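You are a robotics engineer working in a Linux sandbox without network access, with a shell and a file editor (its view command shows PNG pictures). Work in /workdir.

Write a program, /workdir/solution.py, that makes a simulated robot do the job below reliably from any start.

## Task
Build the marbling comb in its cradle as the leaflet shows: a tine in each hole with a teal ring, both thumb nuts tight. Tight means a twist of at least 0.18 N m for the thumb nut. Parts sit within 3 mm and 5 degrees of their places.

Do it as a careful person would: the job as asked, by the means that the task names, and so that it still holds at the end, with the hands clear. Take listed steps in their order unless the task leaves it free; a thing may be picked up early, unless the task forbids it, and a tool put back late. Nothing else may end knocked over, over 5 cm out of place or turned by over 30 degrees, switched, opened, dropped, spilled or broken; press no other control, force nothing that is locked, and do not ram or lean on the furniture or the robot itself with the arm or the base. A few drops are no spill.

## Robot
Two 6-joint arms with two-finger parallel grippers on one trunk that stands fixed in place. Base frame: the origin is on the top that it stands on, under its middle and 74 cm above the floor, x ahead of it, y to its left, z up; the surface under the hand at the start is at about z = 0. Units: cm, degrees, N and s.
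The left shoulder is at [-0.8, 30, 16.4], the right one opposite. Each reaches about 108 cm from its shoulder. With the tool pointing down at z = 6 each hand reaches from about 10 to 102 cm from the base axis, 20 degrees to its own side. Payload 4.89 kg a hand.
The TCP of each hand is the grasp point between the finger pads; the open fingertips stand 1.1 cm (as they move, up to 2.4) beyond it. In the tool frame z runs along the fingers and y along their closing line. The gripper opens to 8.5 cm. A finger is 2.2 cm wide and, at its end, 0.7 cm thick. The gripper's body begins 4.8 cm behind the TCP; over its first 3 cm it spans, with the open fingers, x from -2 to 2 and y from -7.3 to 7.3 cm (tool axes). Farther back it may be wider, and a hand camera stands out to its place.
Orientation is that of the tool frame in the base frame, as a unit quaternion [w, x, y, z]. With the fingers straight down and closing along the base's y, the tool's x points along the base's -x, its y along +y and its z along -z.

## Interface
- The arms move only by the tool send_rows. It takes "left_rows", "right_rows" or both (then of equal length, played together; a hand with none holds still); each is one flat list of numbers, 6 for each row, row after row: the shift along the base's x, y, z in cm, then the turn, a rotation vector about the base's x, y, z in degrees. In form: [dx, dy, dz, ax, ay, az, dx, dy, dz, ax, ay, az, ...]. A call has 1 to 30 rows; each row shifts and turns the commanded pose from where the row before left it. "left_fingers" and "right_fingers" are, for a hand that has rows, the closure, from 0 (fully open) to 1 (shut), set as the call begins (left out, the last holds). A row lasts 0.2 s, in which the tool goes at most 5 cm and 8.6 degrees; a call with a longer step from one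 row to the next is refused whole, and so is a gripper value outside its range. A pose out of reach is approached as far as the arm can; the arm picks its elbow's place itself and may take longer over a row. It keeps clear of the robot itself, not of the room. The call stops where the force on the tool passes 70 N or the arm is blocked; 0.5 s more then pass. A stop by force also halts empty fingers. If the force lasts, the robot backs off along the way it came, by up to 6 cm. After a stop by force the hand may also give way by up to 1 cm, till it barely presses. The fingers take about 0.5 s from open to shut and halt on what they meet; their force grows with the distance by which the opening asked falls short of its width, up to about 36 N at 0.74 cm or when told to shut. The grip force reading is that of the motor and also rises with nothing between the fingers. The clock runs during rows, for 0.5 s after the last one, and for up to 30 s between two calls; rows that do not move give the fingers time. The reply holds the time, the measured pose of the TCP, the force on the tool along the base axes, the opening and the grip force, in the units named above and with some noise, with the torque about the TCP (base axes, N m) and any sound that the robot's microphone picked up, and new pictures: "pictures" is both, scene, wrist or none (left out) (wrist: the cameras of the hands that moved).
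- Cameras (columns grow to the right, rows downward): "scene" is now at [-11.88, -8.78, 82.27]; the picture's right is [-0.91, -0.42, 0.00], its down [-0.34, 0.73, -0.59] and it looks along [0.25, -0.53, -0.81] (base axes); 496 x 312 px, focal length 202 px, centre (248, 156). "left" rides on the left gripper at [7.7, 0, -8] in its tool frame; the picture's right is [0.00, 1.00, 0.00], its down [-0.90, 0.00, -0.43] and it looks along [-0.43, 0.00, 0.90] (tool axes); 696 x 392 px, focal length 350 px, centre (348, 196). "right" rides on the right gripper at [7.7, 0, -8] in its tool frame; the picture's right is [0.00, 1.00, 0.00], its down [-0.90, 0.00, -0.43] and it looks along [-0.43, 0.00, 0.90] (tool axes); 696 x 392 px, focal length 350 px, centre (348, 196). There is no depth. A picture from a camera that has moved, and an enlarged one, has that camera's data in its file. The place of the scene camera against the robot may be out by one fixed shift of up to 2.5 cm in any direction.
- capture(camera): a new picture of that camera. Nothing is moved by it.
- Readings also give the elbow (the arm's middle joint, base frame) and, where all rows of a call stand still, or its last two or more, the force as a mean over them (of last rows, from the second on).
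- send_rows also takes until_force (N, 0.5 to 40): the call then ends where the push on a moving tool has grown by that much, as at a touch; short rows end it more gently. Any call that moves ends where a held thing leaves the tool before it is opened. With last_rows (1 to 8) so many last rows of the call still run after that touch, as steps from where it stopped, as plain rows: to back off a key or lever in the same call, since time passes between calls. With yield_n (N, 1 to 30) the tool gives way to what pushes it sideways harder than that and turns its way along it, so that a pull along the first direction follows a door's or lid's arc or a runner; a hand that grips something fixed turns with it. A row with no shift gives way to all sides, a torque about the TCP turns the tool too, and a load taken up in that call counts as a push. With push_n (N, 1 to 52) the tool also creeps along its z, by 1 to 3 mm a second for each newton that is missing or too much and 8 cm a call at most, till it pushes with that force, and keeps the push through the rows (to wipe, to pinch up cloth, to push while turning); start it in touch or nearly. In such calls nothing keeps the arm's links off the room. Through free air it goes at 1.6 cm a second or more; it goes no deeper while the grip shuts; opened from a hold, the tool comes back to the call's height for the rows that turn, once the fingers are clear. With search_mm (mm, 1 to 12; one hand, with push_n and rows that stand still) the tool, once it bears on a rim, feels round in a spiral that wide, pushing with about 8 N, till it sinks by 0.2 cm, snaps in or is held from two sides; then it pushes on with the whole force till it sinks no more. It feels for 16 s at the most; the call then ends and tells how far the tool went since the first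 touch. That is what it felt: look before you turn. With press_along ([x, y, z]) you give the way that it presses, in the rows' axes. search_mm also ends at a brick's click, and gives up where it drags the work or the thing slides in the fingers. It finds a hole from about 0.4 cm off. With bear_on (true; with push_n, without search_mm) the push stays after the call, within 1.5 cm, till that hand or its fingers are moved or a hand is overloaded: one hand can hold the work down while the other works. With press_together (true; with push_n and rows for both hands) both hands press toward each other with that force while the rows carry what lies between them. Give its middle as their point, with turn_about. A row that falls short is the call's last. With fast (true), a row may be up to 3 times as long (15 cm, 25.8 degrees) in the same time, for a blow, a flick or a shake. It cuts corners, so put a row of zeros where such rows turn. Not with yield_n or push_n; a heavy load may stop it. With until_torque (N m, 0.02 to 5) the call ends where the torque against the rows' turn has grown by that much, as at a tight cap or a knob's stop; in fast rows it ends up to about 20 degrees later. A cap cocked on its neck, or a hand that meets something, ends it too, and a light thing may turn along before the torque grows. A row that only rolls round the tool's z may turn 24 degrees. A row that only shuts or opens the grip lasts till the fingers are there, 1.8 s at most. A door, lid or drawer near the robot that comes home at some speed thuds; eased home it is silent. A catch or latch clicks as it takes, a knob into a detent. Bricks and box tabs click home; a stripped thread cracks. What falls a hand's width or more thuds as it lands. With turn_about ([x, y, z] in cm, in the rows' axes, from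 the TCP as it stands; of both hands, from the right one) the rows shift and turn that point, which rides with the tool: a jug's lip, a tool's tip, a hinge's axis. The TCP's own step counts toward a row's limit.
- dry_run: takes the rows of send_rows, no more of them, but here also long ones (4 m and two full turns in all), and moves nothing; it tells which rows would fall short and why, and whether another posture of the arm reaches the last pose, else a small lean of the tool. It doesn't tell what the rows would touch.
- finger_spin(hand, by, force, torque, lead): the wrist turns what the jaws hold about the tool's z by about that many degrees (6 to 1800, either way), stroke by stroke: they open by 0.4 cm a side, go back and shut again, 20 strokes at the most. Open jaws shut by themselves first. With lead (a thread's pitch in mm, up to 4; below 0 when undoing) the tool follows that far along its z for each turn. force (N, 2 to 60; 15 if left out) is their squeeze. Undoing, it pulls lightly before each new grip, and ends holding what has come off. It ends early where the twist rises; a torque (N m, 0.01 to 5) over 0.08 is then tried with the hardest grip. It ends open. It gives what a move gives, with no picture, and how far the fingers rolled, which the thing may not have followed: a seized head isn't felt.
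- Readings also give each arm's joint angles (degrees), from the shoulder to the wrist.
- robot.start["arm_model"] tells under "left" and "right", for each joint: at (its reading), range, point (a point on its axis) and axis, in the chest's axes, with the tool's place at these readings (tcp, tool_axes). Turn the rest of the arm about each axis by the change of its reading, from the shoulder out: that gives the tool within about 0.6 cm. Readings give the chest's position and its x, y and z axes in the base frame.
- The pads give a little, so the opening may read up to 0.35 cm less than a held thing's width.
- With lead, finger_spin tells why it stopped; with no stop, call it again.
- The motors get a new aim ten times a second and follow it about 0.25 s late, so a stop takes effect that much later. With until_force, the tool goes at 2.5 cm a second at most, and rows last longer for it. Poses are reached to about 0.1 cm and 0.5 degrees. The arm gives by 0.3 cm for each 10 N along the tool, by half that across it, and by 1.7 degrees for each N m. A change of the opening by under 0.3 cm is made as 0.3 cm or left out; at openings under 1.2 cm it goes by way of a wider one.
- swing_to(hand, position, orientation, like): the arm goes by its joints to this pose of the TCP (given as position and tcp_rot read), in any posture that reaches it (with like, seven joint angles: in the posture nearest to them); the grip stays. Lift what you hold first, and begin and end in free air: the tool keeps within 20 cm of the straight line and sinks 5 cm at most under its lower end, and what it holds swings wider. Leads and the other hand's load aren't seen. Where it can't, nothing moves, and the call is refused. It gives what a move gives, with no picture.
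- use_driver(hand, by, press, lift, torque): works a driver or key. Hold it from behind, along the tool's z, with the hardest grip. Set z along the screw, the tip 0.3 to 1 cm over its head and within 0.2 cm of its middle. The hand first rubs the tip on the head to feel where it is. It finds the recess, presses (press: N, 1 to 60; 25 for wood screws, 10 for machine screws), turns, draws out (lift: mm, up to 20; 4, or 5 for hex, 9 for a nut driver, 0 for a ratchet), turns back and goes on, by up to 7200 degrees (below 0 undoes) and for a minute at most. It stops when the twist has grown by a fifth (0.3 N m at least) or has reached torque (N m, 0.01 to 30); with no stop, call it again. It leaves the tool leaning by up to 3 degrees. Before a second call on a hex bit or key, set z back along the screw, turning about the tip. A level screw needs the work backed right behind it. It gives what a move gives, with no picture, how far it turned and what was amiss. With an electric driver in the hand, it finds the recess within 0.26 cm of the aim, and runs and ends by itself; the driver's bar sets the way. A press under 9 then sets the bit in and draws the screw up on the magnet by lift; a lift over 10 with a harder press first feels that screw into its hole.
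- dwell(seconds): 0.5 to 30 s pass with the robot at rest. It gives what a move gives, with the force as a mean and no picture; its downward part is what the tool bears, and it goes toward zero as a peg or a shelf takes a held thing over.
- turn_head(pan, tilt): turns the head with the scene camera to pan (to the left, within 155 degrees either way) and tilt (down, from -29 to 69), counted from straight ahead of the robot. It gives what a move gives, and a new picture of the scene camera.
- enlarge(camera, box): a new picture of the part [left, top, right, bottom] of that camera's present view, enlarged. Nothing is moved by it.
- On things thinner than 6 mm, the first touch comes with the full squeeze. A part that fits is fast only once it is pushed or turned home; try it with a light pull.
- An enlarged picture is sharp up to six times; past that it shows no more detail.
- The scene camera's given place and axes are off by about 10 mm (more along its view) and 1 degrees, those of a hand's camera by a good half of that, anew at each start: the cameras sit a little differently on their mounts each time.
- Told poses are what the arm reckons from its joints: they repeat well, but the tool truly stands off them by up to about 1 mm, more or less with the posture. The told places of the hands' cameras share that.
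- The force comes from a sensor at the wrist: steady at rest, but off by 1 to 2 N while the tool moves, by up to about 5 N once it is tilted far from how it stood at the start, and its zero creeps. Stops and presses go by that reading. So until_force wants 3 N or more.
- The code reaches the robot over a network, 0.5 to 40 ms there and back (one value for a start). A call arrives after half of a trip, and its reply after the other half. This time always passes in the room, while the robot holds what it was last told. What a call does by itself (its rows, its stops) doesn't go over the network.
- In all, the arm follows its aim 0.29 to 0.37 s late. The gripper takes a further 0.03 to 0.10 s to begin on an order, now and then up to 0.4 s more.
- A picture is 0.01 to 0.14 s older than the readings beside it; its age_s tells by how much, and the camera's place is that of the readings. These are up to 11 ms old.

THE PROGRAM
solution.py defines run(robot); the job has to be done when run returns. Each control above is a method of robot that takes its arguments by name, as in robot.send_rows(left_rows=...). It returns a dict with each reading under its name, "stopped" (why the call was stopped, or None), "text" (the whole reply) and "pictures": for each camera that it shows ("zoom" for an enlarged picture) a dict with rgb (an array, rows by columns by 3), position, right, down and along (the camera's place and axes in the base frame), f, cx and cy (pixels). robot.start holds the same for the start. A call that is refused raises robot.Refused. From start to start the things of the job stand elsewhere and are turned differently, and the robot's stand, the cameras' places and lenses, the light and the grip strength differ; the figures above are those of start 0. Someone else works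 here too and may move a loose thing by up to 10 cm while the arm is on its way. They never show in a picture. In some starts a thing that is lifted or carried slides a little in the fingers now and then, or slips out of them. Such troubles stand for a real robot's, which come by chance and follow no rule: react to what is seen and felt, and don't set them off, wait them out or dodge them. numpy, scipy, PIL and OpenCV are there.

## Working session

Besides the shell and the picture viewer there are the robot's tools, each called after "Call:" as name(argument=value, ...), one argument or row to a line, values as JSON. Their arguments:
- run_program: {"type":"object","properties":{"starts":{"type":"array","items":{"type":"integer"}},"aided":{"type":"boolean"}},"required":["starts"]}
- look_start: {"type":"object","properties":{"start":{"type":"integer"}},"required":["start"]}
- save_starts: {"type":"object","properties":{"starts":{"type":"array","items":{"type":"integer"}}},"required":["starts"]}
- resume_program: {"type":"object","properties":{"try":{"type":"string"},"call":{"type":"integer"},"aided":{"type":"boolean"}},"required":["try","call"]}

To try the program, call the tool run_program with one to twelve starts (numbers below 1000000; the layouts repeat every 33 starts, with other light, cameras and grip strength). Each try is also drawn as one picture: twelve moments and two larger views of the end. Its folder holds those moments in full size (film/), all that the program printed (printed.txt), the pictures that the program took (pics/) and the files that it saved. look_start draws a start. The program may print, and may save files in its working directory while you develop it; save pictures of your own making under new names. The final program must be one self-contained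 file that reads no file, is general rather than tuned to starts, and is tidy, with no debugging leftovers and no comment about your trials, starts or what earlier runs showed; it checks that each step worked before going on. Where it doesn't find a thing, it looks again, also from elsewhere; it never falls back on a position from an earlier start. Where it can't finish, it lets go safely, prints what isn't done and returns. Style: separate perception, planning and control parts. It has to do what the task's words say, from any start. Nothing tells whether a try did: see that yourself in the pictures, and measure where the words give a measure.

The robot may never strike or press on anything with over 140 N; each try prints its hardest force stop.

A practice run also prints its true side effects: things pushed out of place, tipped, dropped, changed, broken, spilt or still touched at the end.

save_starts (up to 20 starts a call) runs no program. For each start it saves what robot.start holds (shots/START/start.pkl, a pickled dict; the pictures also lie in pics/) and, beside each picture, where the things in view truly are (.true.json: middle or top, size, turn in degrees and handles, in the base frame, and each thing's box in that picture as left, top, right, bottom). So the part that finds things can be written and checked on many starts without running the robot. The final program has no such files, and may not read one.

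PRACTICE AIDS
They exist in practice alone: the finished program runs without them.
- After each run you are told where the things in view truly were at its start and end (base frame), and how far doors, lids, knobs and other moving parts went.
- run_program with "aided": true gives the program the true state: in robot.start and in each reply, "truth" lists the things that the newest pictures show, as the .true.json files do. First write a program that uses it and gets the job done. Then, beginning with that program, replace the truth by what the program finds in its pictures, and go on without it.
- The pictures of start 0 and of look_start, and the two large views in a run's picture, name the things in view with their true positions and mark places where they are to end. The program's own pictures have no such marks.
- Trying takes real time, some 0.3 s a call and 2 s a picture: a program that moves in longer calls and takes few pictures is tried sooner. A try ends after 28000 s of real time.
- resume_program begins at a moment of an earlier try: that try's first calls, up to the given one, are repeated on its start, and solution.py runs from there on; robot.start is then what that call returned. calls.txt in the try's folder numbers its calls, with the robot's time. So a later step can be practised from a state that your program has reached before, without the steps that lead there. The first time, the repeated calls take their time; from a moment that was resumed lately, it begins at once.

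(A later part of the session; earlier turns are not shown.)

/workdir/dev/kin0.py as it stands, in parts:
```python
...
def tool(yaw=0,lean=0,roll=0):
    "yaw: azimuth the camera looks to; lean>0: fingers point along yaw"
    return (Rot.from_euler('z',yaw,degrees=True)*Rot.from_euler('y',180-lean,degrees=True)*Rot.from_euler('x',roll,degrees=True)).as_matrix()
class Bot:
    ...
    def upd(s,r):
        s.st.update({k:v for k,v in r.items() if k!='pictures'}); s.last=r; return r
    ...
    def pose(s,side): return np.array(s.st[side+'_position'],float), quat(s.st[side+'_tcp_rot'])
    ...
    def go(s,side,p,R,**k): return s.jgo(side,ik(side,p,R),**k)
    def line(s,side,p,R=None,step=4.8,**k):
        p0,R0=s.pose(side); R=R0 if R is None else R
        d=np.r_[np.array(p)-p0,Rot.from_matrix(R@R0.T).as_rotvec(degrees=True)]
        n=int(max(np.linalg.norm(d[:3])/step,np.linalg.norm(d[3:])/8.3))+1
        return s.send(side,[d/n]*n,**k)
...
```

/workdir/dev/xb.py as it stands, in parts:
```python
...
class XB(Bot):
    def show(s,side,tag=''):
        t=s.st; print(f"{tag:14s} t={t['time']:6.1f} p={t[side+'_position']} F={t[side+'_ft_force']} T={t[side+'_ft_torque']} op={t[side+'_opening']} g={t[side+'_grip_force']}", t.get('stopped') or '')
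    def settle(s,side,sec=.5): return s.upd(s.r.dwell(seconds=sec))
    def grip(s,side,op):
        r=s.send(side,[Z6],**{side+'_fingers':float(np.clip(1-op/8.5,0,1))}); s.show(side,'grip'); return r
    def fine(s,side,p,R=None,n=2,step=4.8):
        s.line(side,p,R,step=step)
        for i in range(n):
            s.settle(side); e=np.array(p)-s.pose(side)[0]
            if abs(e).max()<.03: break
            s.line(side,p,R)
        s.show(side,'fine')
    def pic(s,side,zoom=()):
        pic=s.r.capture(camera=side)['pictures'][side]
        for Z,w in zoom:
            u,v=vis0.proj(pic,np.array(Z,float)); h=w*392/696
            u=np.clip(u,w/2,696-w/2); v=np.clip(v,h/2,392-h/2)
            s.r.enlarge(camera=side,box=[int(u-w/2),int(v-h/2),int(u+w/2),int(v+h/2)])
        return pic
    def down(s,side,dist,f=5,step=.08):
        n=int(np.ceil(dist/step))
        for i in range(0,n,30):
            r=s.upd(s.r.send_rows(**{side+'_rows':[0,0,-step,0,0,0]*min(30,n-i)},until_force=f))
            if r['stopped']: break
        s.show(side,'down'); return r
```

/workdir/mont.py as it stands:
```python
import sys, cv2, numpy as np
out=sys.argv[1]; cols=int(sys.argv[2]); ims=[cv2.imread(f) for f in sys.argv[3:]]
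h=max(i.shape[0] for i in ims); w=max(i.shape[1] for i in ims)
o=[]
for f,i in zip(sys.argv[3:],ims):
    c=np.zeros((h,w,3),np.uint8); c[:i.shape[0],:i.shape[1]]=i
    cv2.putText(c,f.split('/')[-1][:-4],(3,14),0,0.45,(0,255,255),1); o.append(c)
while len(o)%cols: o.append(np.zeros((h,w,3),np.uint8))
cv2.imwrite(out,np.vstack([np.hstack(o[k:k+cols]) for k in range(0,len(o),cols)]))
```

View /workdir/pics/m.png

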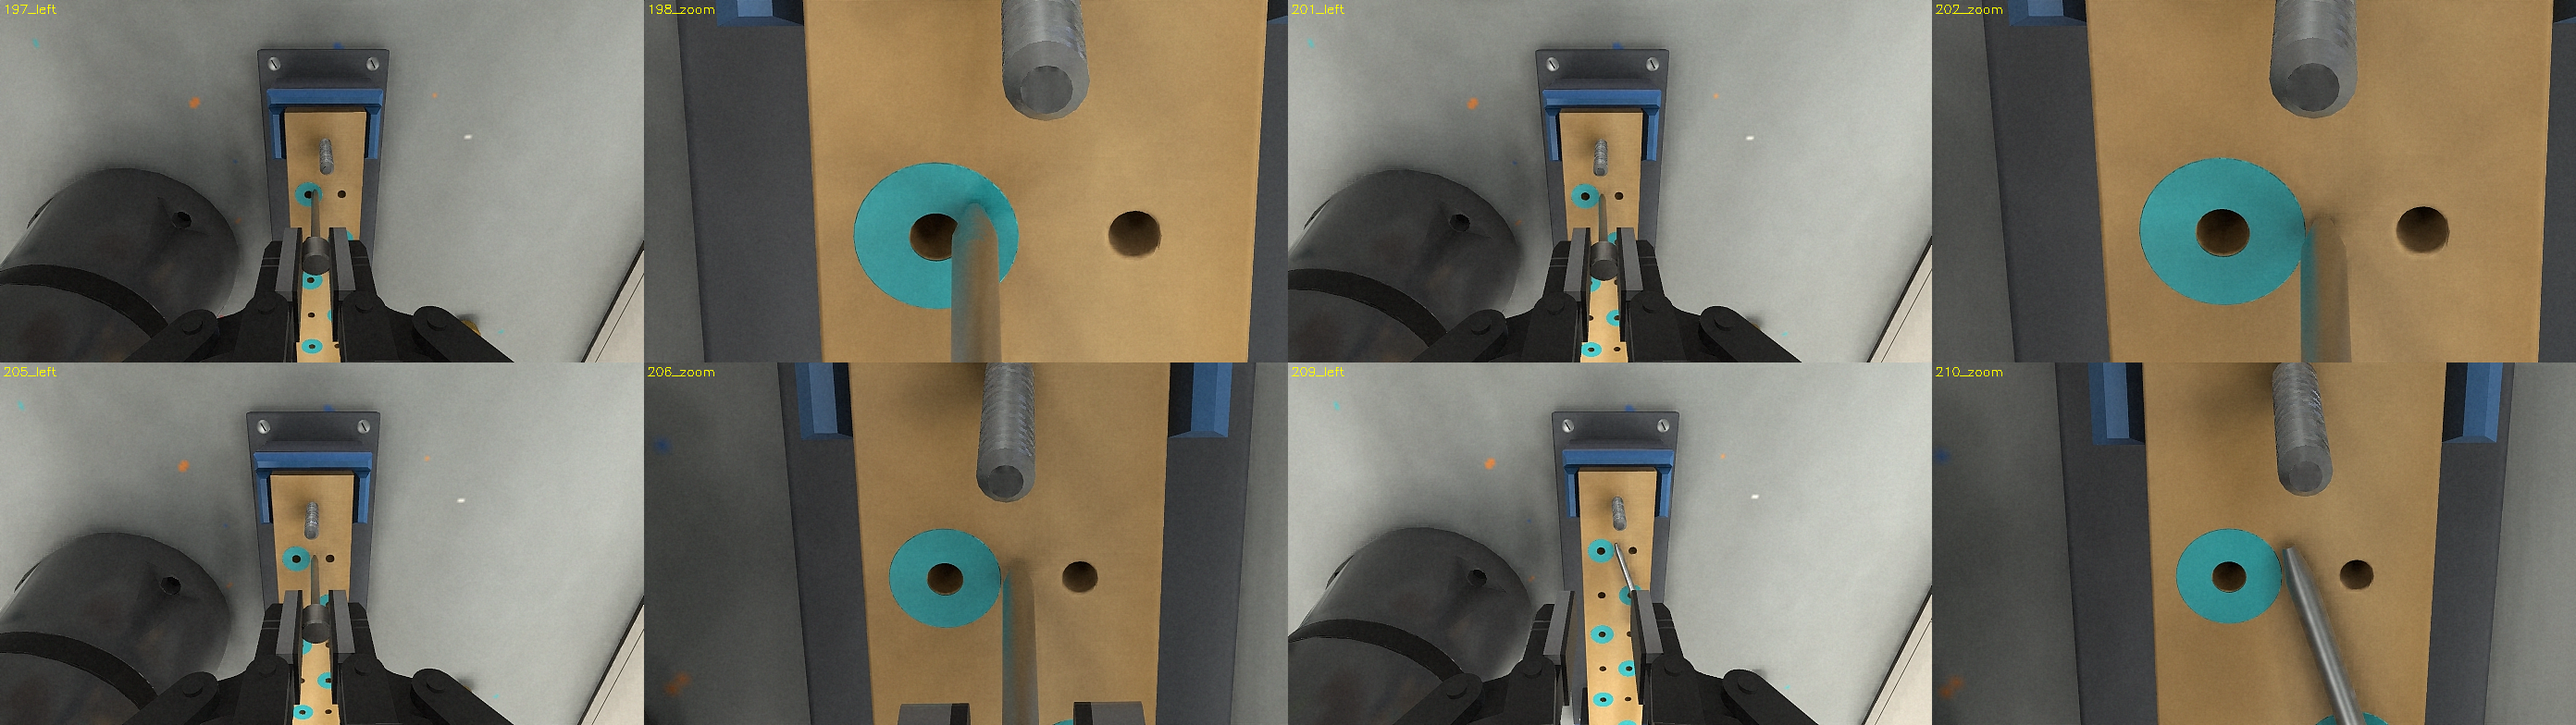

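```bash
cd /workdir; cat > solution.py <<'EOF'
import sys; sys.path.insert(0,'/workdir/dev')
from xb import *
def run(robot):
    b=XB(robot); L,R='left','right'
    b.settle(L)
    def finish(H):
        b.down(L,5,f=4,step=.25); b.settle(L); b.show(L); b.grip(L,2.2); b.line(L,H+[0,0,16])
    finish(np.array([21.4,-33.5,0]))
    for T,H in (([35.1,-4.75,0],[20.5-.9,-41-4.5,0]),([30.0,-10.85,0],[21.4,-42.5,0])):
        T=np.array(T); H=np.array(H)
        b.go(L,[25,-25,22],tool(-90))
        b.go(L,T+[0,0,12],tool(-129)); b.grip(L,2.6); b.fine(L,T+[0,0,7.6],tool(-129)); b.grip(L,0)
        b.line(L,T+[0,0,9],step=.5); b.line(L,T+[0,0,16],step=2)
        b.go(L,[25,-25,22],tool(-90)); b.go(L,H+[0,0,17],tool(-90)); b.settle(L); b.pic(L,[(H+[0,0,10],116)])
        for a,r in [(0,0)]+[(a,.22) for a in range(0,360,60)]+[(a,.42) for a in range(0,360,30)]:
            P=H+[r*np.cos(np.radians(a)),r*np.sin(np.radians(a)),0]
            b.line(L,P+[0,0,13.8],tool(-90)); 
            if not b.down(L,1.2,f=3.5,step=.12)['stopped']: break
        finish(P)
    b.go(L,[23,-41,20],tool(180)); b.settle(L); b.pic(L,[([20.55,-41,6],348)])
    b.go(L,[20,-25,22],tool(-90)); b.go(L,[17,-17.5,14],tool(0)); b.grip(L,4.5); b.fine(L,[17.03,-17.5,4.0],tool(0)); b.grip(L,0); b.line(L,[17,-17.5,20])
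    b.go(L,[22,-24,20],tool(-90)); b.go(L,[22,-41,20],tool(-90)); b.fine(L,[20.5,-41.03,14.2],tool(-90)); b.pic(L)
    b.down(L,4,f=4,step=.12); b.pic(L)
EOF
```

```text
(no output)
```

Call:
resume_program(
  try="009_start22",
  call=103,
  aided=true,
)

```text
start 22: the program ran to its end; ended at 199 s after 73 calls; force stops 0; side effects: comb handle is still touched; picture: runs/011_start22/film.png
truly, at the start (base frame, cm): comb spine middle [33.7, -33.3, 2.4], turned -59.0 degrees; comb tine middle [35.1, -4.8, 3.3], turned -127.0 degrees; comb tine middle [32.6, -7.9, 3.3], turned -127.0 degrees; comb tine middle [30.0, -11.0, 3.3], turned -127.0 degrees; comb handle bar middle [35.1, -75.0, 1.8], turned 69.0 degrees; thumb nut middle [12.6, -9.2, 0.7], turned 84.0 degrees; tine holder middle [32.5, -7.8, 1.4], turned -129.0 degrees; walnut bow tie middle [34.0, 9.5, 0.7], turned 8.0 degrees; comb leaflet middle [56.4, -37.8, 13.3], turned -90.0 degrees; tine holder middle [16.8, -69.5, 1.4], turned -83.0 degrees
truly, at the end (base frame, cm): comb spine middle [20.5, -41.0, 7.2], turned -90.0 degrees; comb tine middle [24.0, -40.6, 1.4], turned 79.0 degrees; comb tine middle [21.5, -33.5, 4.3], turned -73.0 degrees; comb tine middle [21.5, -42.5, 4.3], turned -88.0 degrees; comb handle bar middle [20.6, -41.0, 9.0], turned 90.0 degrees; thumb nut middle [12.6, -9.2, 0.7], turned 84.0 degrees; thumb nut middle [33.6, -51.0, 0.7], turned 31.0 degrees; tine holder middle [16.8, -69.5, 1.4], turned -83.0 degrees; comb leaflet middle [56.4, -37.8, 13.3], turned -90.0 degrees; tine holder middle [32.5, -7.8, 1.4], turned -130.0 degrees
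 p=[21.36, -43.54, 13.42] F=[0.1, 0.5, 0.5] T=[-0.07, 0.01, 0.0] op=2.15 g=0.0 
jgo left [ 63.1  27.9  73.5 101.4  90.  -26.9] -> [ 63.   27.9  73.5 101.4  89.9 -27. ] 138.0
jgo left [ 52.2  18.  103.7 121.7  90.  -76.8] -> [ 52.1  18.  103.7 121.8  89.8 -76.7] 139.7
grip           t= 140.7 p=[30.05, -10.92, 12.0] F=[0.0, -0.1, 0.2] T=[0.01, 0.0, 0.01] op=2.55 g=0.0 
fine           t= 145.4 p=[30.03, -10.88, 7.6] F=[0.2, 0.2, 0.7] T=[-0.02, 0.02, 0.01] op=2.55 g=0.0 
grip           t= 146.4 p=[30.03, -10.88, 7.61] F=[0.2, 0.2, 0.7] T=[-0.02, 0.04, -0.01] op=1.18 g=21.4 
jgo left [ 63.1  27.9  73.5 101.4  90.  -26.9] -> [ 63.1  27.9  73.5 101.6  90.  -26.5] 150.8
jgo left [ 70.7  57.1  30.4  87.5  90.  -19.3] -> [ 70.8  57.1  30.5  87.6  90.4 -19.3] 152.5
down           t= 157.1 p=[21.38, -42.49, 12.57] F=[-0.1, 0.1, 0.2] T=[0.0, -0.03, -0.01] op=1.18 g=21.9 
down           t= 161.4 p=[21.42, -42.48, 8.64] F=[0.4, 0.4, 1.5] T=[-0.05, 0.03, 0.0] op=1.18 g=21.9 stopped in row 19 (left hand): the force on the tool changed by as much as was asked; the commanded pose now lies on the row's line, as far along as the tool got
               t= 162.4 p=[21.42, -42.48, 8.64] F=[0.3, -0.1, 1.1] T=[0.03, 0.03, 0.0] op=1.18 g=21.6 
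grip           t= 163.5 p=[21.42, -42.48, 8.63] F=[0.2, -0.1, 0.9] T=[0.01, 0.03, 0.02] op=2.15 g=0.1 
jgo left [  69.3   54.5   31.    85.5   90.  -110.7] -> [  69.3   54.5   30.9   85.4   89.9 -110.8] 167.5
jgo left [ 66.9  26.3  76.  102.2  90.  -23.1] -> [ 66.9  26.4  75.8 102.   90.  -23. ] 171.6
jgo left [ 66.7  19.7  98.  117.7  90.   66.7] -> [ 66.7  19.7  97.9 117.7  90.1  66.7] 174.5
grip           t= 175.5 p=[17.06, -17.46, 14.05] F=[0.5, 0.1, 0.3] T=[0.0, 0.06, 0.0] op=4.48 g=0.0 
fine           t= 180.6 p=[17.03, -17.46, 3.98] F=[0.1, -0.1, 0.5] T=[0.03, 0.01, 0.0] op=4.48 g=0.0 
grip           t= 181.8 p=[17.02, -17.45, 3.98] F=[0.1, 0.6, 1.1] T=[-0.05, 0.08, 0.0] op=2.18 g=21.9 
jgo left [ 65.   26.2  79.1 105.3  90.  -25. ] -> [ 65.   26.3  79.  105.3  90.  -25.2] 186.2
jgo left [ 70.   53.9  32.   85.9  90.  -20. ] -> [ 70.   53.8  32.2  86.   90.  -20.1] 188.0
fine           t= 192.8 p=[20.53, -41.02, 14.18] F=[0.0, 0.6, -0.5] T=[-0.06, -0.01, 0.0] op=2.18 g=21.8 
down           t= 199.1 p=[20.5, -41.02, 11.19] F=[0.2, 0.5, 1.5] T=[-0.06, 0.0, -0.01] op=2.18 g=22.0 stopped in row 28 (left hand): the force on the tool changed by as much as was asked; the commanded pose now lies on the row's line, as far along as the tool got
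```

```bash
cd /workdir; P=runs/011_start22/pics; head -22 runs/011_start22/printed.txt | cut -c1-150; tail -3 runs/011_start22/calls.txt; python mont.py pics/m.png 4 $(ls $P/*.png | tail -n 8)
```

```text
down           t= 104.3 p=[21.39, -33.51, 9.75] F=[-0.1, 0.5, 0.6] T=[-0.07, -0.01, 0.0] op=0.0 g=15.9 stopped in row 12 (left hand): the held thing l
               t= 105.4 p=[21.39, -33.51, 9.76] F=[-0.1, 0.3, 0.5] T=[-0.04, -0.01, 0.0] op=0.0 g=15.8 
grip           t= 106.6 p=[21.39, -33.51, 9.76] F=[-0.1, 0.0, 0.6] T=[-0.01, -0.01, 0.0] op=2.18 g=0.1 
jgo left [ 63.1  27.9  73.5 101.4  90.  -26.9] -> [ 63.   27.9  73.5 101.5  90.  -27. ] 109.1
jgo left [ 44.   14.4 108.7 123.   90.  -85. ] -> [ 44.   14.3 108.9 123.4  89.9 -85. ] 110.9
grip           t= 112.0 p=[35.07, -4.82, 11.97] F=[-0.2, 0.2, 0.0] T=[-0.01, -0.03, 0.01] op=2.59 g=0.0 
fine           t= 116.6 p=[35.15, -4.8, 7.62] F=[0.5, 0.4, 0.8] T=[-0.06, 0.07, 0.02] op=2.59 g=0.2 
grip           t= 117.7 p=[35.15, -4.79, 7.62] F=[0.0, 0.2, 1.2] T=[-0.02, 0.02, 0.01] op=1.18 g=21.7 
jgo left [ 63.1  27.9  73.5 101.4  90.  -26.9] -> [ 63.2  28.2  73.  100.9  90.2 -26.7] 122.4
jgo left [ 72.5  67.6   9.8  77.4  90.  -17.5] -> [ 70.8  60.6  21.1  81.7  89.9 -19.1] 124.3
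down           t= 129.1 p=[21.4, -43.58, 17.24] F=[0.0, 0.1, 0.4] T=[0.0, -0.01, 0.0] op=1.18 g=21.6 
down           t= 133.2 p=[21.37, -43.55, 13.43] F=[0.1, 0.0, 1.1] T=[-0.05, 0.02, 0.01] op=1.18 g=21.9 stopped in row 18 (left hand): the force on th
               t= 134.3 p=[21.36, -43.54, 13.43] F=[0.0, 0.3, 0.8] T=[-0.05, -0.01, 0.0] op=1.18 g=21.9 
grip           t= 135.3 p=[21.36, -43.54, 13.42] F=[0.1, 0.5, 0.5] T=[-0.07, 0.01, 0.0] op=2.15 g=0.0 
jgo left [ 63.1  27.9  73.5 101.4  90.  -26.9] -> [ 63.   27.9  73.5 101.4  89.9 -27. ] 138.0
jgo left [ 52.2  18.  103.7 121.7  90.  -76.8] -> [ 52.1  18.  103.7 121.8  89.8 -76.7] 139.7
grip           t= 140.7 p=[30.05, -10.92, 12.0] F=[0.0, -0.1, 0.2] T=[0.01, 0.0, 0.01] op=2.55 g=0.0 
fine           t= 145.4 p=[30.03, -10.88, 7.6] F=[0.2, 0.2, 0.7] T=[-0.02, 0.02, 0.01] op=2.55 g=0.0 
grip           t= 146.4 p=[30.03, -10.88, 7.61] F=[0.2, 0.2, 0.7] T=[-0.02, 0.04, -0.01] op=1.18 g=21.4 
jgo left [ 63.1  27.9  73.5 101.4  90.  -26.9] -> [ 63.1  27.9  73.5 101.6  90.  -26.5] 150.8
jgo left [ 70.7  57.1  30.4  87.5  90.  -19.3] -> [ 70.8  57.1  30.5  87.6  90.4 -19.3] 152.5
down           t= 157.1 p=[21.38, -42.49, 12.57] F=[-0.1, 0.1, 0.2] T=[0.0, -0.03, -0.01] op=1.18 g=21.9 
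174 192.9 s capture
175 199.1 s send_rows
176 199.2 s capture
```

View /workdir/pics/m.png

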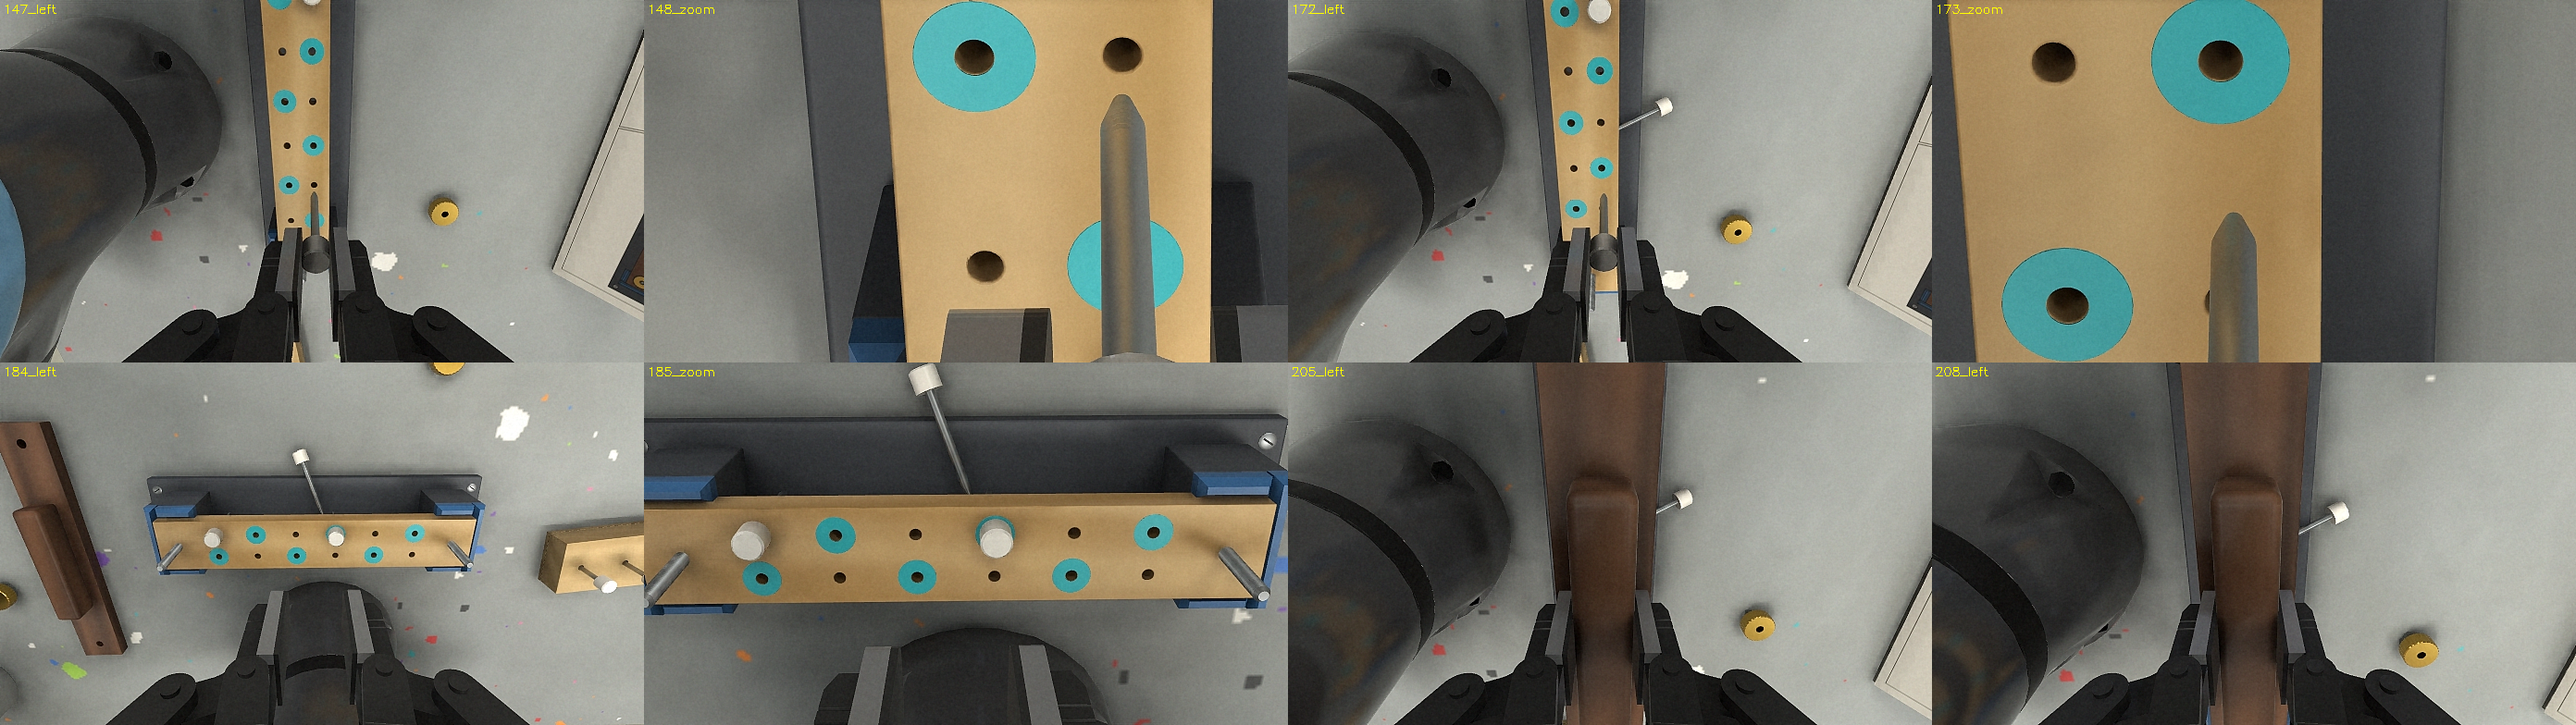

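```bash
cd /workdir; head -1 runs/011_start22/printed.txt; cat > solution.py <<'EOF'
import sys; sys.path.insert(0,'/workdir/dev')
from xb import *
def run(robot):
    b=XB(robot); L,R='left','right'
    b.settle(L); b.grip(L,4); b.line(L,[20.5,-41,20]); b.pic(L)
    b.go(L,[22,-24,22],tool(-90)); b.settle(L); b.pic(L,[([20.5,-30.7,9],174)])
    N=np.array([12.6,-9.2,0])
    b.go(L,[22,-15,22],tool(-135)); b.go(L,N+[0,0,10],tool(-135)); b.grip(L,4.2); b.pic(L,[(N,174)]); b.fine(L,N+[0,0,2.65],tool(-135)); b.pic(L,[(N,174)]); b.grip(L,0); b.pic(L,[(N,174)])
    b.line(L,N+[0,0,12]); b.pic(L,[(N+[0,0,10],174)]); b.go(L,[22,-20,20],tool(-90))
    S=np.array([20.53,-30.7,0])
    b.go(L,S+[0,0,16],tool(-90)); b.settle(L); b.pic(L,[(S+[0,0,11],174)]); b.fine(L,S+[0,0,13],tool(-90)); b.pic(L,[(S+[0,0,10],174)])
    for off in ((0,0),(.1,0),(-.1,0),(0,.1),(0,-.1),(.2,0),(-.2,0),(0,.2),(0,-.2),(.35,0),(0,0)):
        P=S+[off[0],off[1],0]; print('offset',off)
        b.line(L,P+[0,0,13],tool(-90)); b.line(L,P+[0,0,12.6],tool(-90))
        r=b.down(L,1.4,f=4,step=.08)
        if off!=(0,0) or 1: b.settle(L); b.show(L)
        last=b.pose(L)[0]; b.line(L,last+[0,0,.8],step=.4)
EOF
```

```text
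down           t= 104.3 p=[21.39, -33.51, 9.75] F=[-0.1, 0.5, 0.6] T=[-0.07, -0.01, 0.0] op=0.0 g=15.9 stopped in row 12 (left hand): the held thing left the tool; the commanded pose is now the measured one
```

Call:
resume_program(
  try="011_start22",
  call=176,
  aided=true,
)

```text
start 22: the program ran to its end; ended at 294 s after 90 calls; force stops 0; side effects: comb nut0 is still touched; picture: runs/012_start22/film.png
truly, at the start (base frame, cm): comb spine middle [33.7, -33.3, 2.4], turned -59.0 degrees; comb tine middle [35.1, -4.8, 3.3], turned -127.0 degrees; comb tine middle [32.6, -7.9, 3.3], turned -127.0 degrees; comb tine middle [30.0, -11.0, 3.3], turned -127.0 degrees; comb handle bar middle [35.1, -75.0, 1.8], turned 69.0 degrees; thumb nut middle [12.6, -9.2, 0.7], turned 84.0 degrees; tine holder middle [32.5, -7.8, 1.4], turned -129.0 degrees; walnut bow tie middle [34.0, 9.5, 0.7], turned 8.0 degrees; comb leaflet middle [56.4, -37.8, 13.3], turned -90.0 degrees; tine holder middle [16.8, -69.5, 1.4], turned -83.0 degrees
truly, at the end (base frame, cm): comb spine middle [20.5, -40.7, 8.0], turned -90.0 degrees; comb handle bar middle [20.4, -40.9, 9.7], turned 90.0 degrees; thumb nut middle [20.6, -30.5, 11.2], turned 113.0 degrees; tine holder middle [32.5, -7.8, 1.4], turned -130.0 degrees; comb leaflet middle [56.4, -37.8, 13.3], turned -90.0 degrees; tine holder middle [16.8, -69.5, 1.4], turned -83.0 degrees
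manded pose now lies on the row's line, as far along as the tool got
               t= 256.5 p=[20.53, -30.76, 12.25] F=[-0.3, 3.7, -0.7] T=[0.12, 0.05, 0.01] op=2.55 g=22.0 
offset (0.2, 0)
down           t= 261.2 p=[20.63, -30.66, 12.46] F=[-0.2, -0.3, -1.3] T=[-0.02, 0.07, -0.01] op=2.55 g=21.5 stopped in row 6 (left hand): the force on the tool changed by as much as was asked; the commanded pose now lies on the row's line, as far along as the tool got
               t= 262.2 p=[20.68, -30.65, 12.5] F=[-2.4, -1.4, 0.2] T=[0.03, 0.13, 0.01] op=2.55 g=21.9 
offset (-0.2, 0)
down           t= 268.6 p=[20.39, -30.68, 11.68] F=[1.4, 0.2, -1.6] T=[0.0, 0.01, 0.02] op=2.55 g=21.9 stopped in row 15 (left hand): the force on the tool changed by as much as was asked; the commanded pose now lies on the row's line, as far along as the tool got
               t= 269.7 p=[20.38, -30.68, 11.68] F=[2.7, 2.6, 0.0] T=[-0.01, -0.02, 0.01] op=2.55 g=21.7 
offset (0, 0.2)
down           t= 274.2 p=[20.59, -30.48, 12.59] F=[0.4, -0.4, -1.3] T=[0.0, 0.04, 0.02] op=2.52 g=22.3 stopped in row 5 (left hand): the force on the tool changed by as much as was asked; the commanded pose now lies on the row's line, as far along as the tool got
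               t= 275.2 p=[20.6, -30.48, 12.63] F=[0.5, -0.1, -1.4] T=[0.01, 0.06, 0.01] op=2.52 g=21.9 
offset (0, -0.2)
down           t= 280.2 p=[20.5, -30.9, 12.25] F=[0.5, 0.1, -1.6] T=[0.04, 0.03, 0.01] op=2.41 g=21.7 stopped in row 7 (left hand): the force on the tool changed by as much as was asked; the commanded pose now lies on the row's line, as far along as the tool got
               t= 281.2 p=[20.5, -30.89, 12.25] F=[0.5, 0.4, -1.7] T=[-0.01, 0.03, 0.0] op=2.41 g=21.9 
offset (0.35, 0)
down           t= 285.7 p=[20.89, -30.72, 12.75] F=[0.1, -0.3, -1.4] T=[-0.07, 0.04, 0.0] op=2.41 g=22.1 stopped in row 5 (left hand): the force on the tool changed by as much as was asked; the commanded pose now lies on the row's line, as far along as the tool got
               t= 286.7 p=[20.89, -30.72, 12.74] F=[0.1, 0.4, -0.9] T=[-0.08, 0.01, 0.01] op=2.41 g=21.9 
offset (0, 0)
down           t= 291.6 p=[20.48, -30.77, 12.38] F=[0.0, -0.7, -0.9] T=[-0.06, -0.01, 0.0] op=2.41 g=22.1 stopped in row 7 (left hand): the force on the tool changed by as much as was asked; the commanded pose now lies on the row's line, as far along as the tool got
               t= 292.6 p=[20.49, -30.77, 12.42] F=[0.2, 0.3, -1.0] T=[-0.02, 0.01, -0.01] op=2.41 g=21.5
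```

```bash
cd /workdir; P=runs/012_start22/pics; head -26 runs/012_start22/printed.txt | cut -c1-120; grep -n capture runs/012_start22/calls.txt | tail -4; python mont.py pics/m.png 4 $(ls $P/*.png | tail -n 15) runs/012_start22/film/$(ls runs/012_start22/film | tail -1); ls runs/012_start22/film
```

```text
grip           t= 200.8 p=[20.46, -41.1, 11.19] F=[0.4, 0.4, 0.5] T=[-0.05, 0.04, -0.01] op=4.03 g=0.0 
jgo left [ 65.   25.5  77.1 102.6  90.  -25. ] -> [ 64.9  25.5  77.  102.6  89.8 -25. ] 203.8
jgo left [ 61.2  13.9  93.1 107.   90.  -73.8] -> [ 61.2  13.8  93.3 107.3  89.9 -73.9] 206.8
jgo left [ 67.6  11.8 115.6 127.4  90.  -67.4] -> [ 67.6  11.8 115.8 127.7  90.1 -67.3] 208.2
grip           t= 209.1 p=[12.62, -9.18, 9.96] F=[0.5, 0.1, 0.4] T=[0.0, 0.07, -0.01] op=4.03 g=0.0 
fine           t= 211.3 p=[12.61, -9.18, 2.66] F=[0.3, 0.5, 0.6] T=[-0.05, 0.05, 0.0] op=4.03 g=0.1 
grip           t= 212.8 p=[12.61, -9.18, 2.66] F=[0.0, 0.4, 1.0] T=[-0.02, 0.03, -0.01] op=2.59 g=21.7 
jgo left [ 63.4  21.   86.6 107.6  90.  -26.6] -> [ 63.5  21.   86.7 108.   90.  -26.5] 215.9
jgo left [ 68.3  36.3  69.2 105.5  90.  -21.7] -> [ 68.3  36.2  69.4 105.7  90.  -21.7] 217.2
fine           t= 223.0 p=[20.5, -30.71, 12.9] F=[0.4, 0.1, -0.3] T=[0.0, 0.05, 0.0] op=2.59 g=21.8 
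offset (0, 0)
down           t= 228.5 p=[20.53, -30.65, 11.64] F=[0.1, 0.0, 1.5] T=[0.01, 0.03, 0.0] op=2.55 g=21.6 stopped in row 16 
               t= 229.5 p=[20.53, -30.65, 11.64] F=[0.0, 0.0, 1.0] T=[-0.01, -0.02, -0.01] op=2.55 g=22.2 
offset (0.1, 0)
down           t= 235.7 p=[20.53, -30.67, 11.73] F=[-0.5, 0.3, -1.1] T=[0.04, 0.04, 0.0] op=2.55 g=21.3 stopped in row 1
               t= 236.8 p=[20.55, -30.68, 11.76] F=[-1.3, 2.8, -0.8] T=[0.06, 0.07, 0.01] op=2.55 g=21.6 
offset (-0.1, 0)
down           t= 243.7 p=[20.47, -30.63, 11.65] F=[0.2, 1.0, 0.9] T=[-0.11, -0.03, 0.02] op=2.55 g=21.5 stopped in row 
               t= 244.7 p=[20.47, -30.63, 11.65] F=[0.3, 0.8, 0.9] T=[-0.09, -0.02, 0.01] op=2.55 g=22.4 
offset (0, 0.1)
down           t= 249.7 p=[20.51, -30.64, 12.36] F=[0.8, -0.1, -0.7] T=[-0.14, 0.11, 0.03] op=2.55 g=21.7 stopped in row
               t= 250.7 p=[20.52, -30.64, 12.39] F=[0.5, 0.4, -0.7] T=[-0.08, 0.06, 0.02] op=2.55 g=21.6 
offset (0, -0.1)
down           t= 255.4 p=[20.51, -30.77, 12.26] F=[0.5, 0.0, -1.4] T=[0.07, 0.04, 0.02] op=2.55 g=21.3 stopped in row 6
               t= 256.5 p=[20.53, -30.76, 12.25] F=[-0.3, 3.7, -0.7] T=[0.12, 0.05, 0.01] op=2.55 g=22.0 
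offset (0.2, 0)
195:195 212.9 s capture
198:198 214.0 s capture
203:203 218.3 s capture
210:210 223.0 s capture
00_101s.png
01_113s.png
02_127s.png
03_134s.png
04_150s.png
05_167s.png
06_186s.png
07_209s.png
08_232s.png
09_246s.png
10_274s.png
11_294s.png
```

View /workdir/pics/m.png

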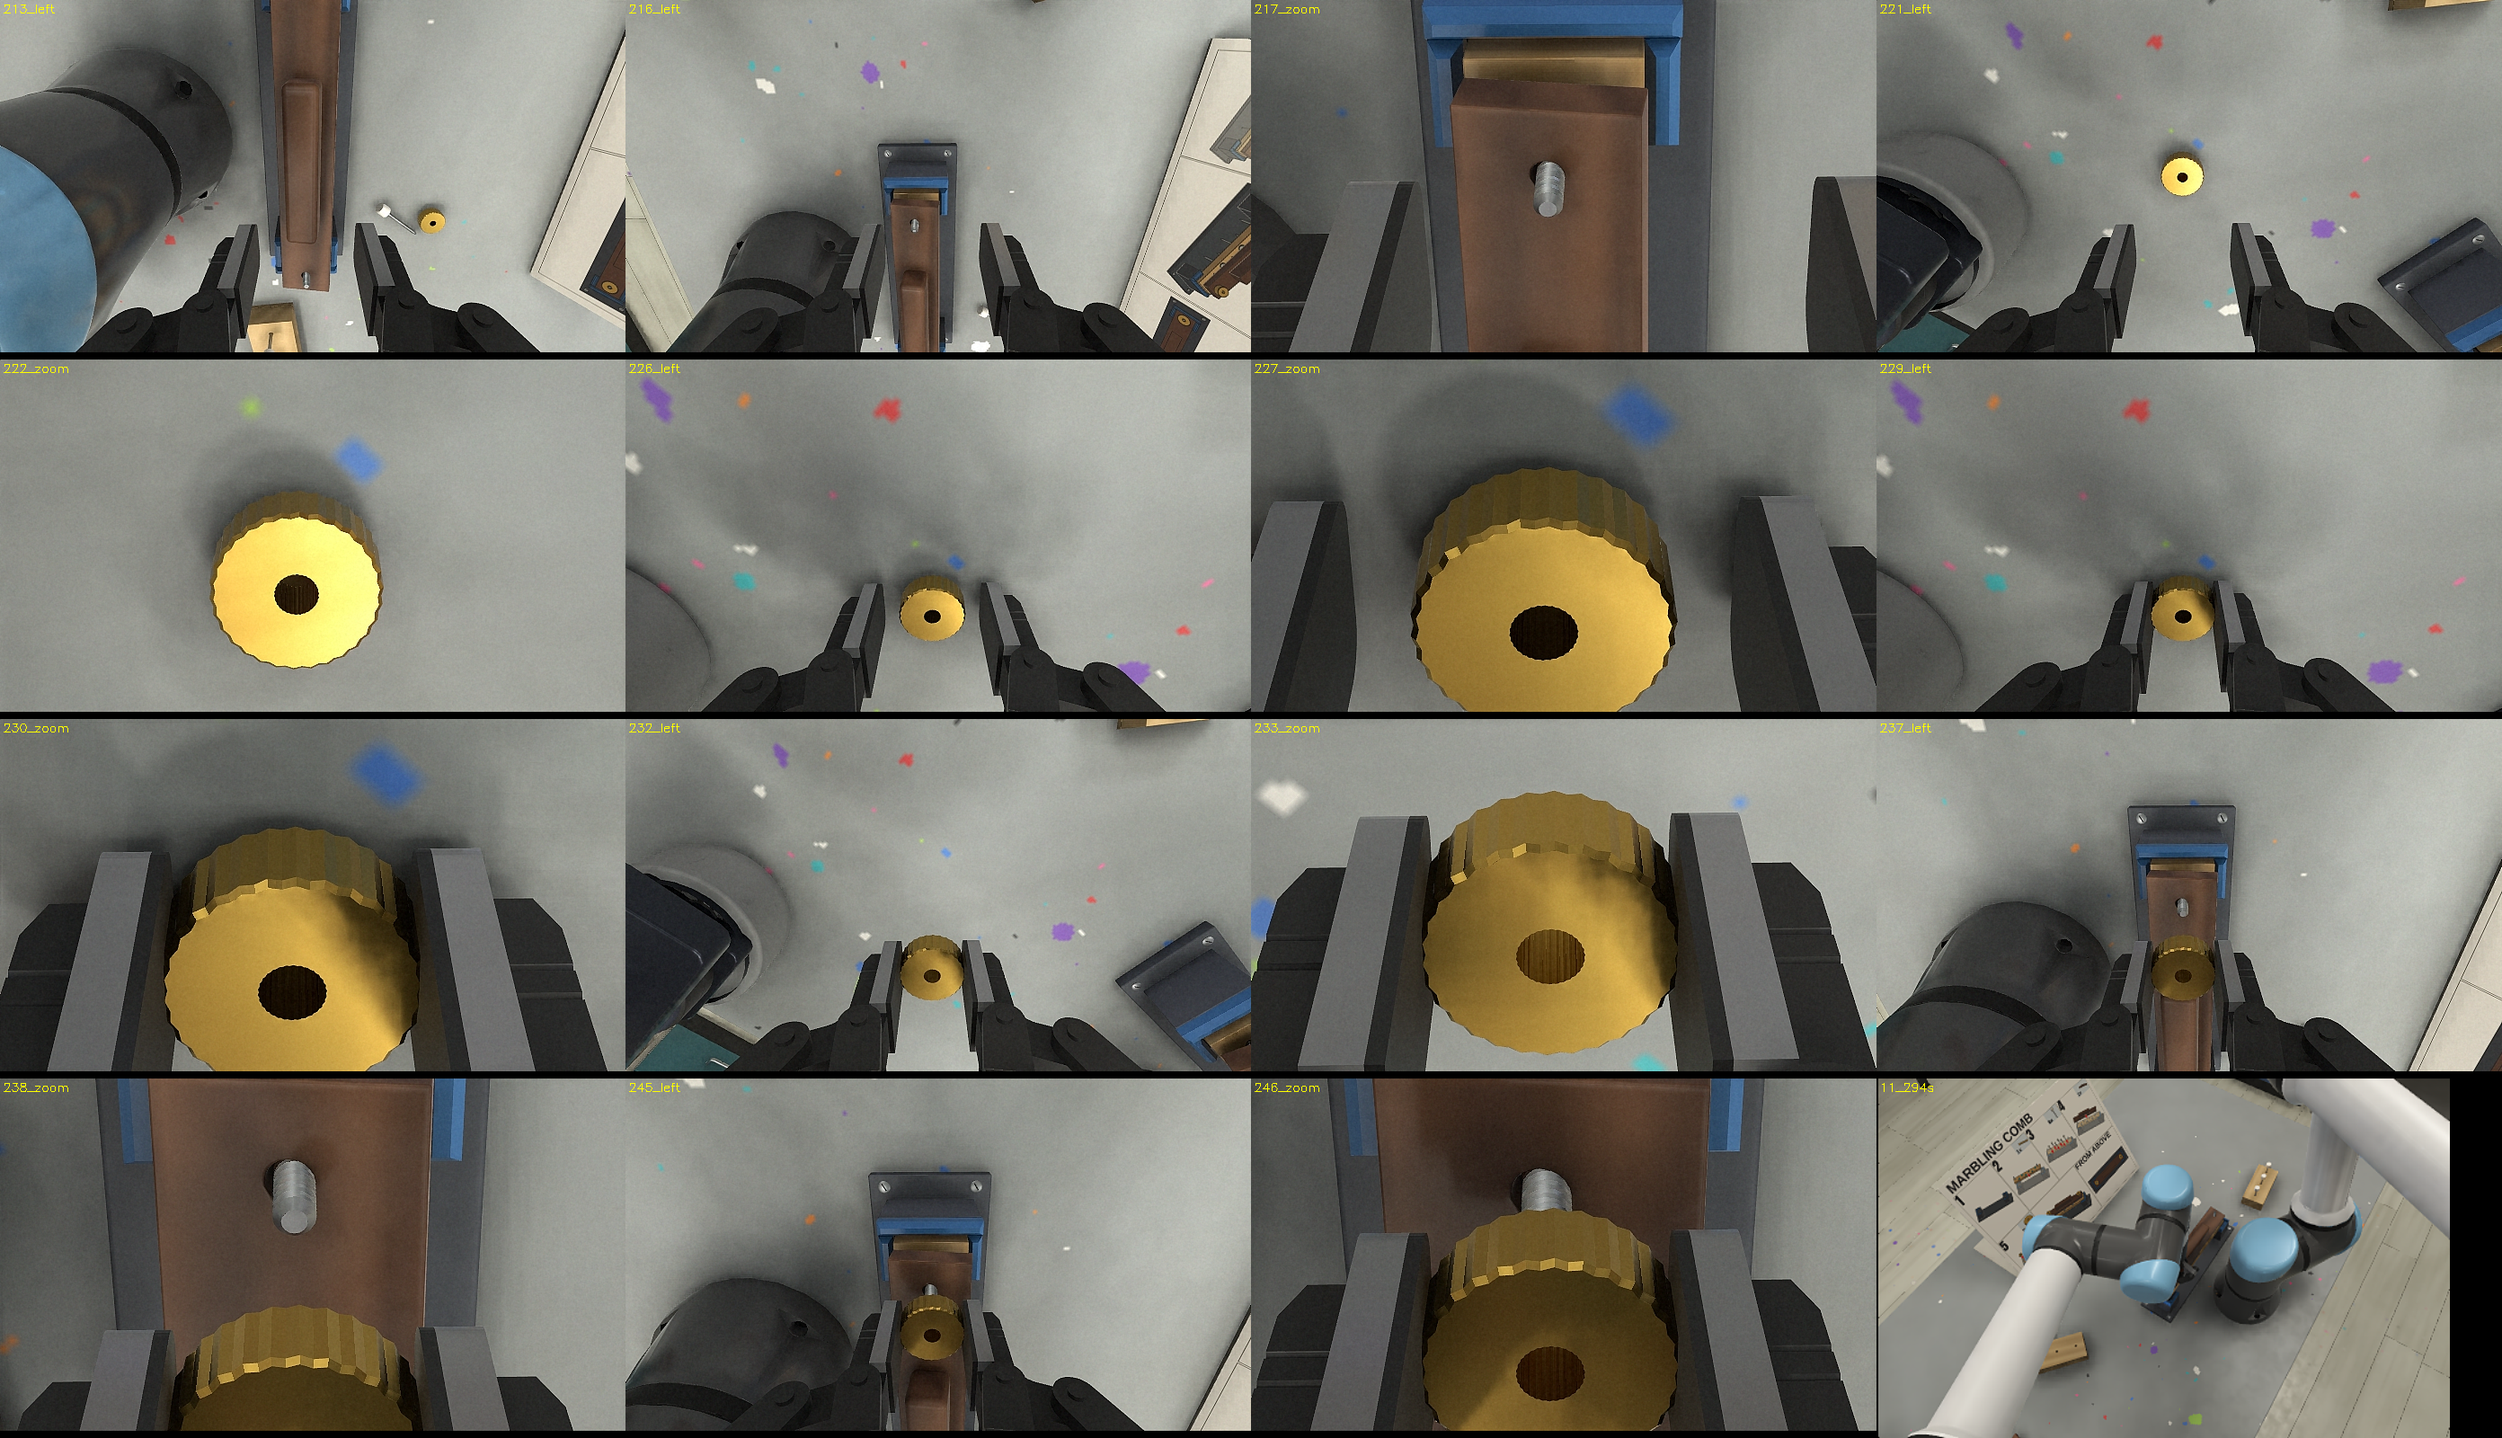

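```bash
cd /workdir; sed -n 208,214p runs/012_start22/calls.txt; cat > solution.py <<'EOF'
import sys; sys.path.insert(0,'/workdir/dev')
from xb import *
def run(robot):
    b=XB(robot); L,R='left','right'
    b.settle(L)
    S=np.array([20.53,-30.7,0])
    b.line(L,S+[0,0,12.6],tool(-90)); b.down(L,1.4,f=4,step=.08); b.pic(L,[(S+[0,0,9.5],174)])
    def nut(): 
        return [(t['centre'],t['yaw'],t['tilt']) for t in robot.capture(camera='left').get('truth',[]) if t['name'] in('thumb nut','comb spine','comb handle bar')]
    print(nut())
    for k in range(12):
        for j in range(2):
            r=b.upd(robot.send_rows(left_rows=[0,0,0,0,0,-20]*4,until_torque=.15)); b.show(L,'turn')
            if r['stopped']: break
        b.settle(L); b.show(L,'rest'); print(nut())
        b.grip(L,3.6)
        if r['stopped']: break
        b.upd(robot.send_rows(left_rows=[0,0,-.044/8,0,0,20]*8)); b.grip(L,0)
    b.pic(L,[(S+[0,0,9.5],174)])
EOF
```

```text
208 222.1 s dwell
209 223.0 s send_rows
210 223.0 s capture
211 223.1 s enlarge
212 223.9 s send_rows
213 224.8 s send_rows
214 228.5 s send_rows
```

Call:
resume_program(
  try="012_start22",
  call=211,
  aided=true,
)

```text
start 22: the program ran to its end; ended at 336 s after 92 calls; force stops 0; side effects: comb handle is still touched; comb nut0 is still touched; picture: runs/013_start22/film.png
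truly, at the start (base frame, cm): comb spine middle [33.7, -33.3, 2.4], turned -59.0 degrees; comb tine middle [35.1, -4.8, 3.3], turned -127.0 degrees; comb tine middle [32.6, -7.9, 3.3], turned -127.0 degrees; comb tine middle [30.0, -11.0, 3.3], turned -127.0 degrees; comb handle bar middle [35.1, -75.0, 1.8], turned 69.0 degrees; thumb nut middle [12.6, -9.2, 0.7], turned 84.0 degrees; tine holder middle [32.5, -7.8, 1.4], turned -129.0 degrees; walnut bow tie middle [34.0, 9.5, 0.7], turned 8.0 degrees; comb leaflet middle [56.4, -37.8, 13.3], turned -90.0 degrees; tine holder middle [16.8, -69.5, 1.4], turned -83.0 degrees
truly, at the end (base frame, cm): comb spine middle [20.4, -41.0, 7.2], turned -90.0 degrees; comb handle bar middle [20.4, -41.1, 9.0], turned 90.0 degrees; thumb nut middle [20.4, -30.6, 9.2], turned 48.0 degrees; tine holder middle [32.5, -7.8, 1.4], turned -130.0 degrees; comb leaflet middle [56.4, -37.8, 13.3], turned -90.0 degrees; tine holder middle [16.8, -69.5, 1.4], turned -83.0 degrees
[-0.1, -0.02, 0.0] op=2.55 g=22.0 
turn           t= 301.2 p=[20.4, -30.68, 11.01] F=[-0.3, 4.2, 1.2] T=[-0.04, 0.04, 0.01] op=2.55 g=21.3 
turn           t= 302.7 p=[20.42, -30.61, 10.99] F=[0.4, 5.6, 1.2] T=[0.06, 0.07, 0.03] op=2.55 g=21.9 
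rest           t= 303.7 p=[20.41, -30.61, 10.99] F=[0.3, 5.7, 1.2] T=[0.04, 0.07, 0.03] op=2.55 g=22.1 
[([20.5, -41.1, 7.2], -90.0, 0), ([20.3, -41.1, 8.9], 90.0, 7), ([20.5, -30.7, 9.3], 157.0, 0)]
grip           t= 305.3 p=[20.4, -30.61, 10.99] F=[0.2, 0.0, 0.4] T=[-0.02, 0.02, 0.0] op=3.55 g=0.2 
grip           t= 308.6 p=[20.4, -30.73, 10.93] F=[1.8, 0.8, 0.7] T=[-0.01, 0.04, -0.01] op=2.48 g=22.3 
turn           t= 310.1 p=[20.35, -30.69, 10.92] F=[-0.1, 1.4, 0.6] T=[-0.05, 0.02, 0.0] op=2.41 g=22.0 
turn           t= 311.5 p=[20.41, -30.6, 10.9] F=[0.5, 5.9, 1.7] T=[-0.05, 0.05, 0.03] op=2.41 g=21.7 
rest           t= 312.5 p=[20.4, -30.6, 10.9] F=[0.5, 5.6, 1.7] T=[-0.03, 0.08, 0.03] op=2.41 g=21.8 
[([20.5, -41.1, 7.2], -90.0, 0), ([20.4, -41.1, 9.0], 90.0, 3), ([20.5, -30.7, 9.3], 2.0, 0)]
grip           t= 314.1 p=[20.4, -30.6, 10.9] F=[0.1, -0.1, 0.9] T=[0.0, 0.01, 0.0] op=3.59 g=0.0 
grip           t= 317.4 p=[20.4, -30.76, 10.86] F=[1.8, 0.6, 0.8] T=[-0.05, 0.0, 0.01] op=2.55 g=22.2 
turn           t= 318.9 p=[20.34, -30.67, 10.85] F=[-0.1, 1.7, 0.4] T=[-0.04, 0.01, 0.02] op=2.55 g=21.8 
turn           t= 320.3 p=[20.43, -30.58, 10.8] F=[-0.2, 6.7, 0.8] T=[-0.06, 0.0, 0.02] op=2.55 g=21.9 
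rest           t= 321.4 p=[20.43, -30.58, 10.8] F=[-0.3, 6.5, 0.6] T=[-0.02, -0.02, 0.02] op=2.55 g=21.4 
[([20.5, -41.1, 7.2], -90.0, 0), ([20.5, -41.1, 9.0], 90.0, 0), ([20.5, -30.7, 9.2], -158.0, 0)]
grip           t= 322.9 p=[20.43, -30.58, 10.81] F=[0.0, 0.1, 0.3] T=[-0.03, -0.03, -0.02] op=3.55 g=0.0 
grip           t= 326.2 p=[20.42, -30.73, 10.82] F=[0.5, 0.3, 1.8] T=[-0.06, -0.06, 0.0] op=2.48 g=22.0 
turn           t= 328.1 p=[20.4, -30.69, 10.81] F=[-0.2, 1.1, 3.1] T=[-0.02, -0.09, 0.08] op=2.41 g=21.4 
turn           t= 329.9 p=[20.42, -30.58, 10.79] F=[0.4, 5.5, 2.4] T=[-0.07, 0.02, 0.06] op=2.41 g=21.4 
rest           t= 331.0 p=[20.42, -30.58, 10.79] F=[0.6, 5.7, 2.5] T=[-0.12, 0.03, 0.06] op=2.41 g=22.2 
[([20.5, -41.1, 7.2], -90.0, 0), ([20.4, -41.1, 9.0], 90.0, 1), ([20.5, -30.7, 9.2], 48.0, 0)]
grip           t= 332.5 p=[20.42, -30.57, 10.78] F=[0.2, 0.2, 0.5] T=[-0.02, 0.02, -0.02] op=3.59 g=0.0 
grip           t= 335.8 p=[20.41, -30.75, 10.8] F=[1.4, 0.6, 2.6] T=[-0.04, 0.01, 0.0] op=2.55 g=22.1
```

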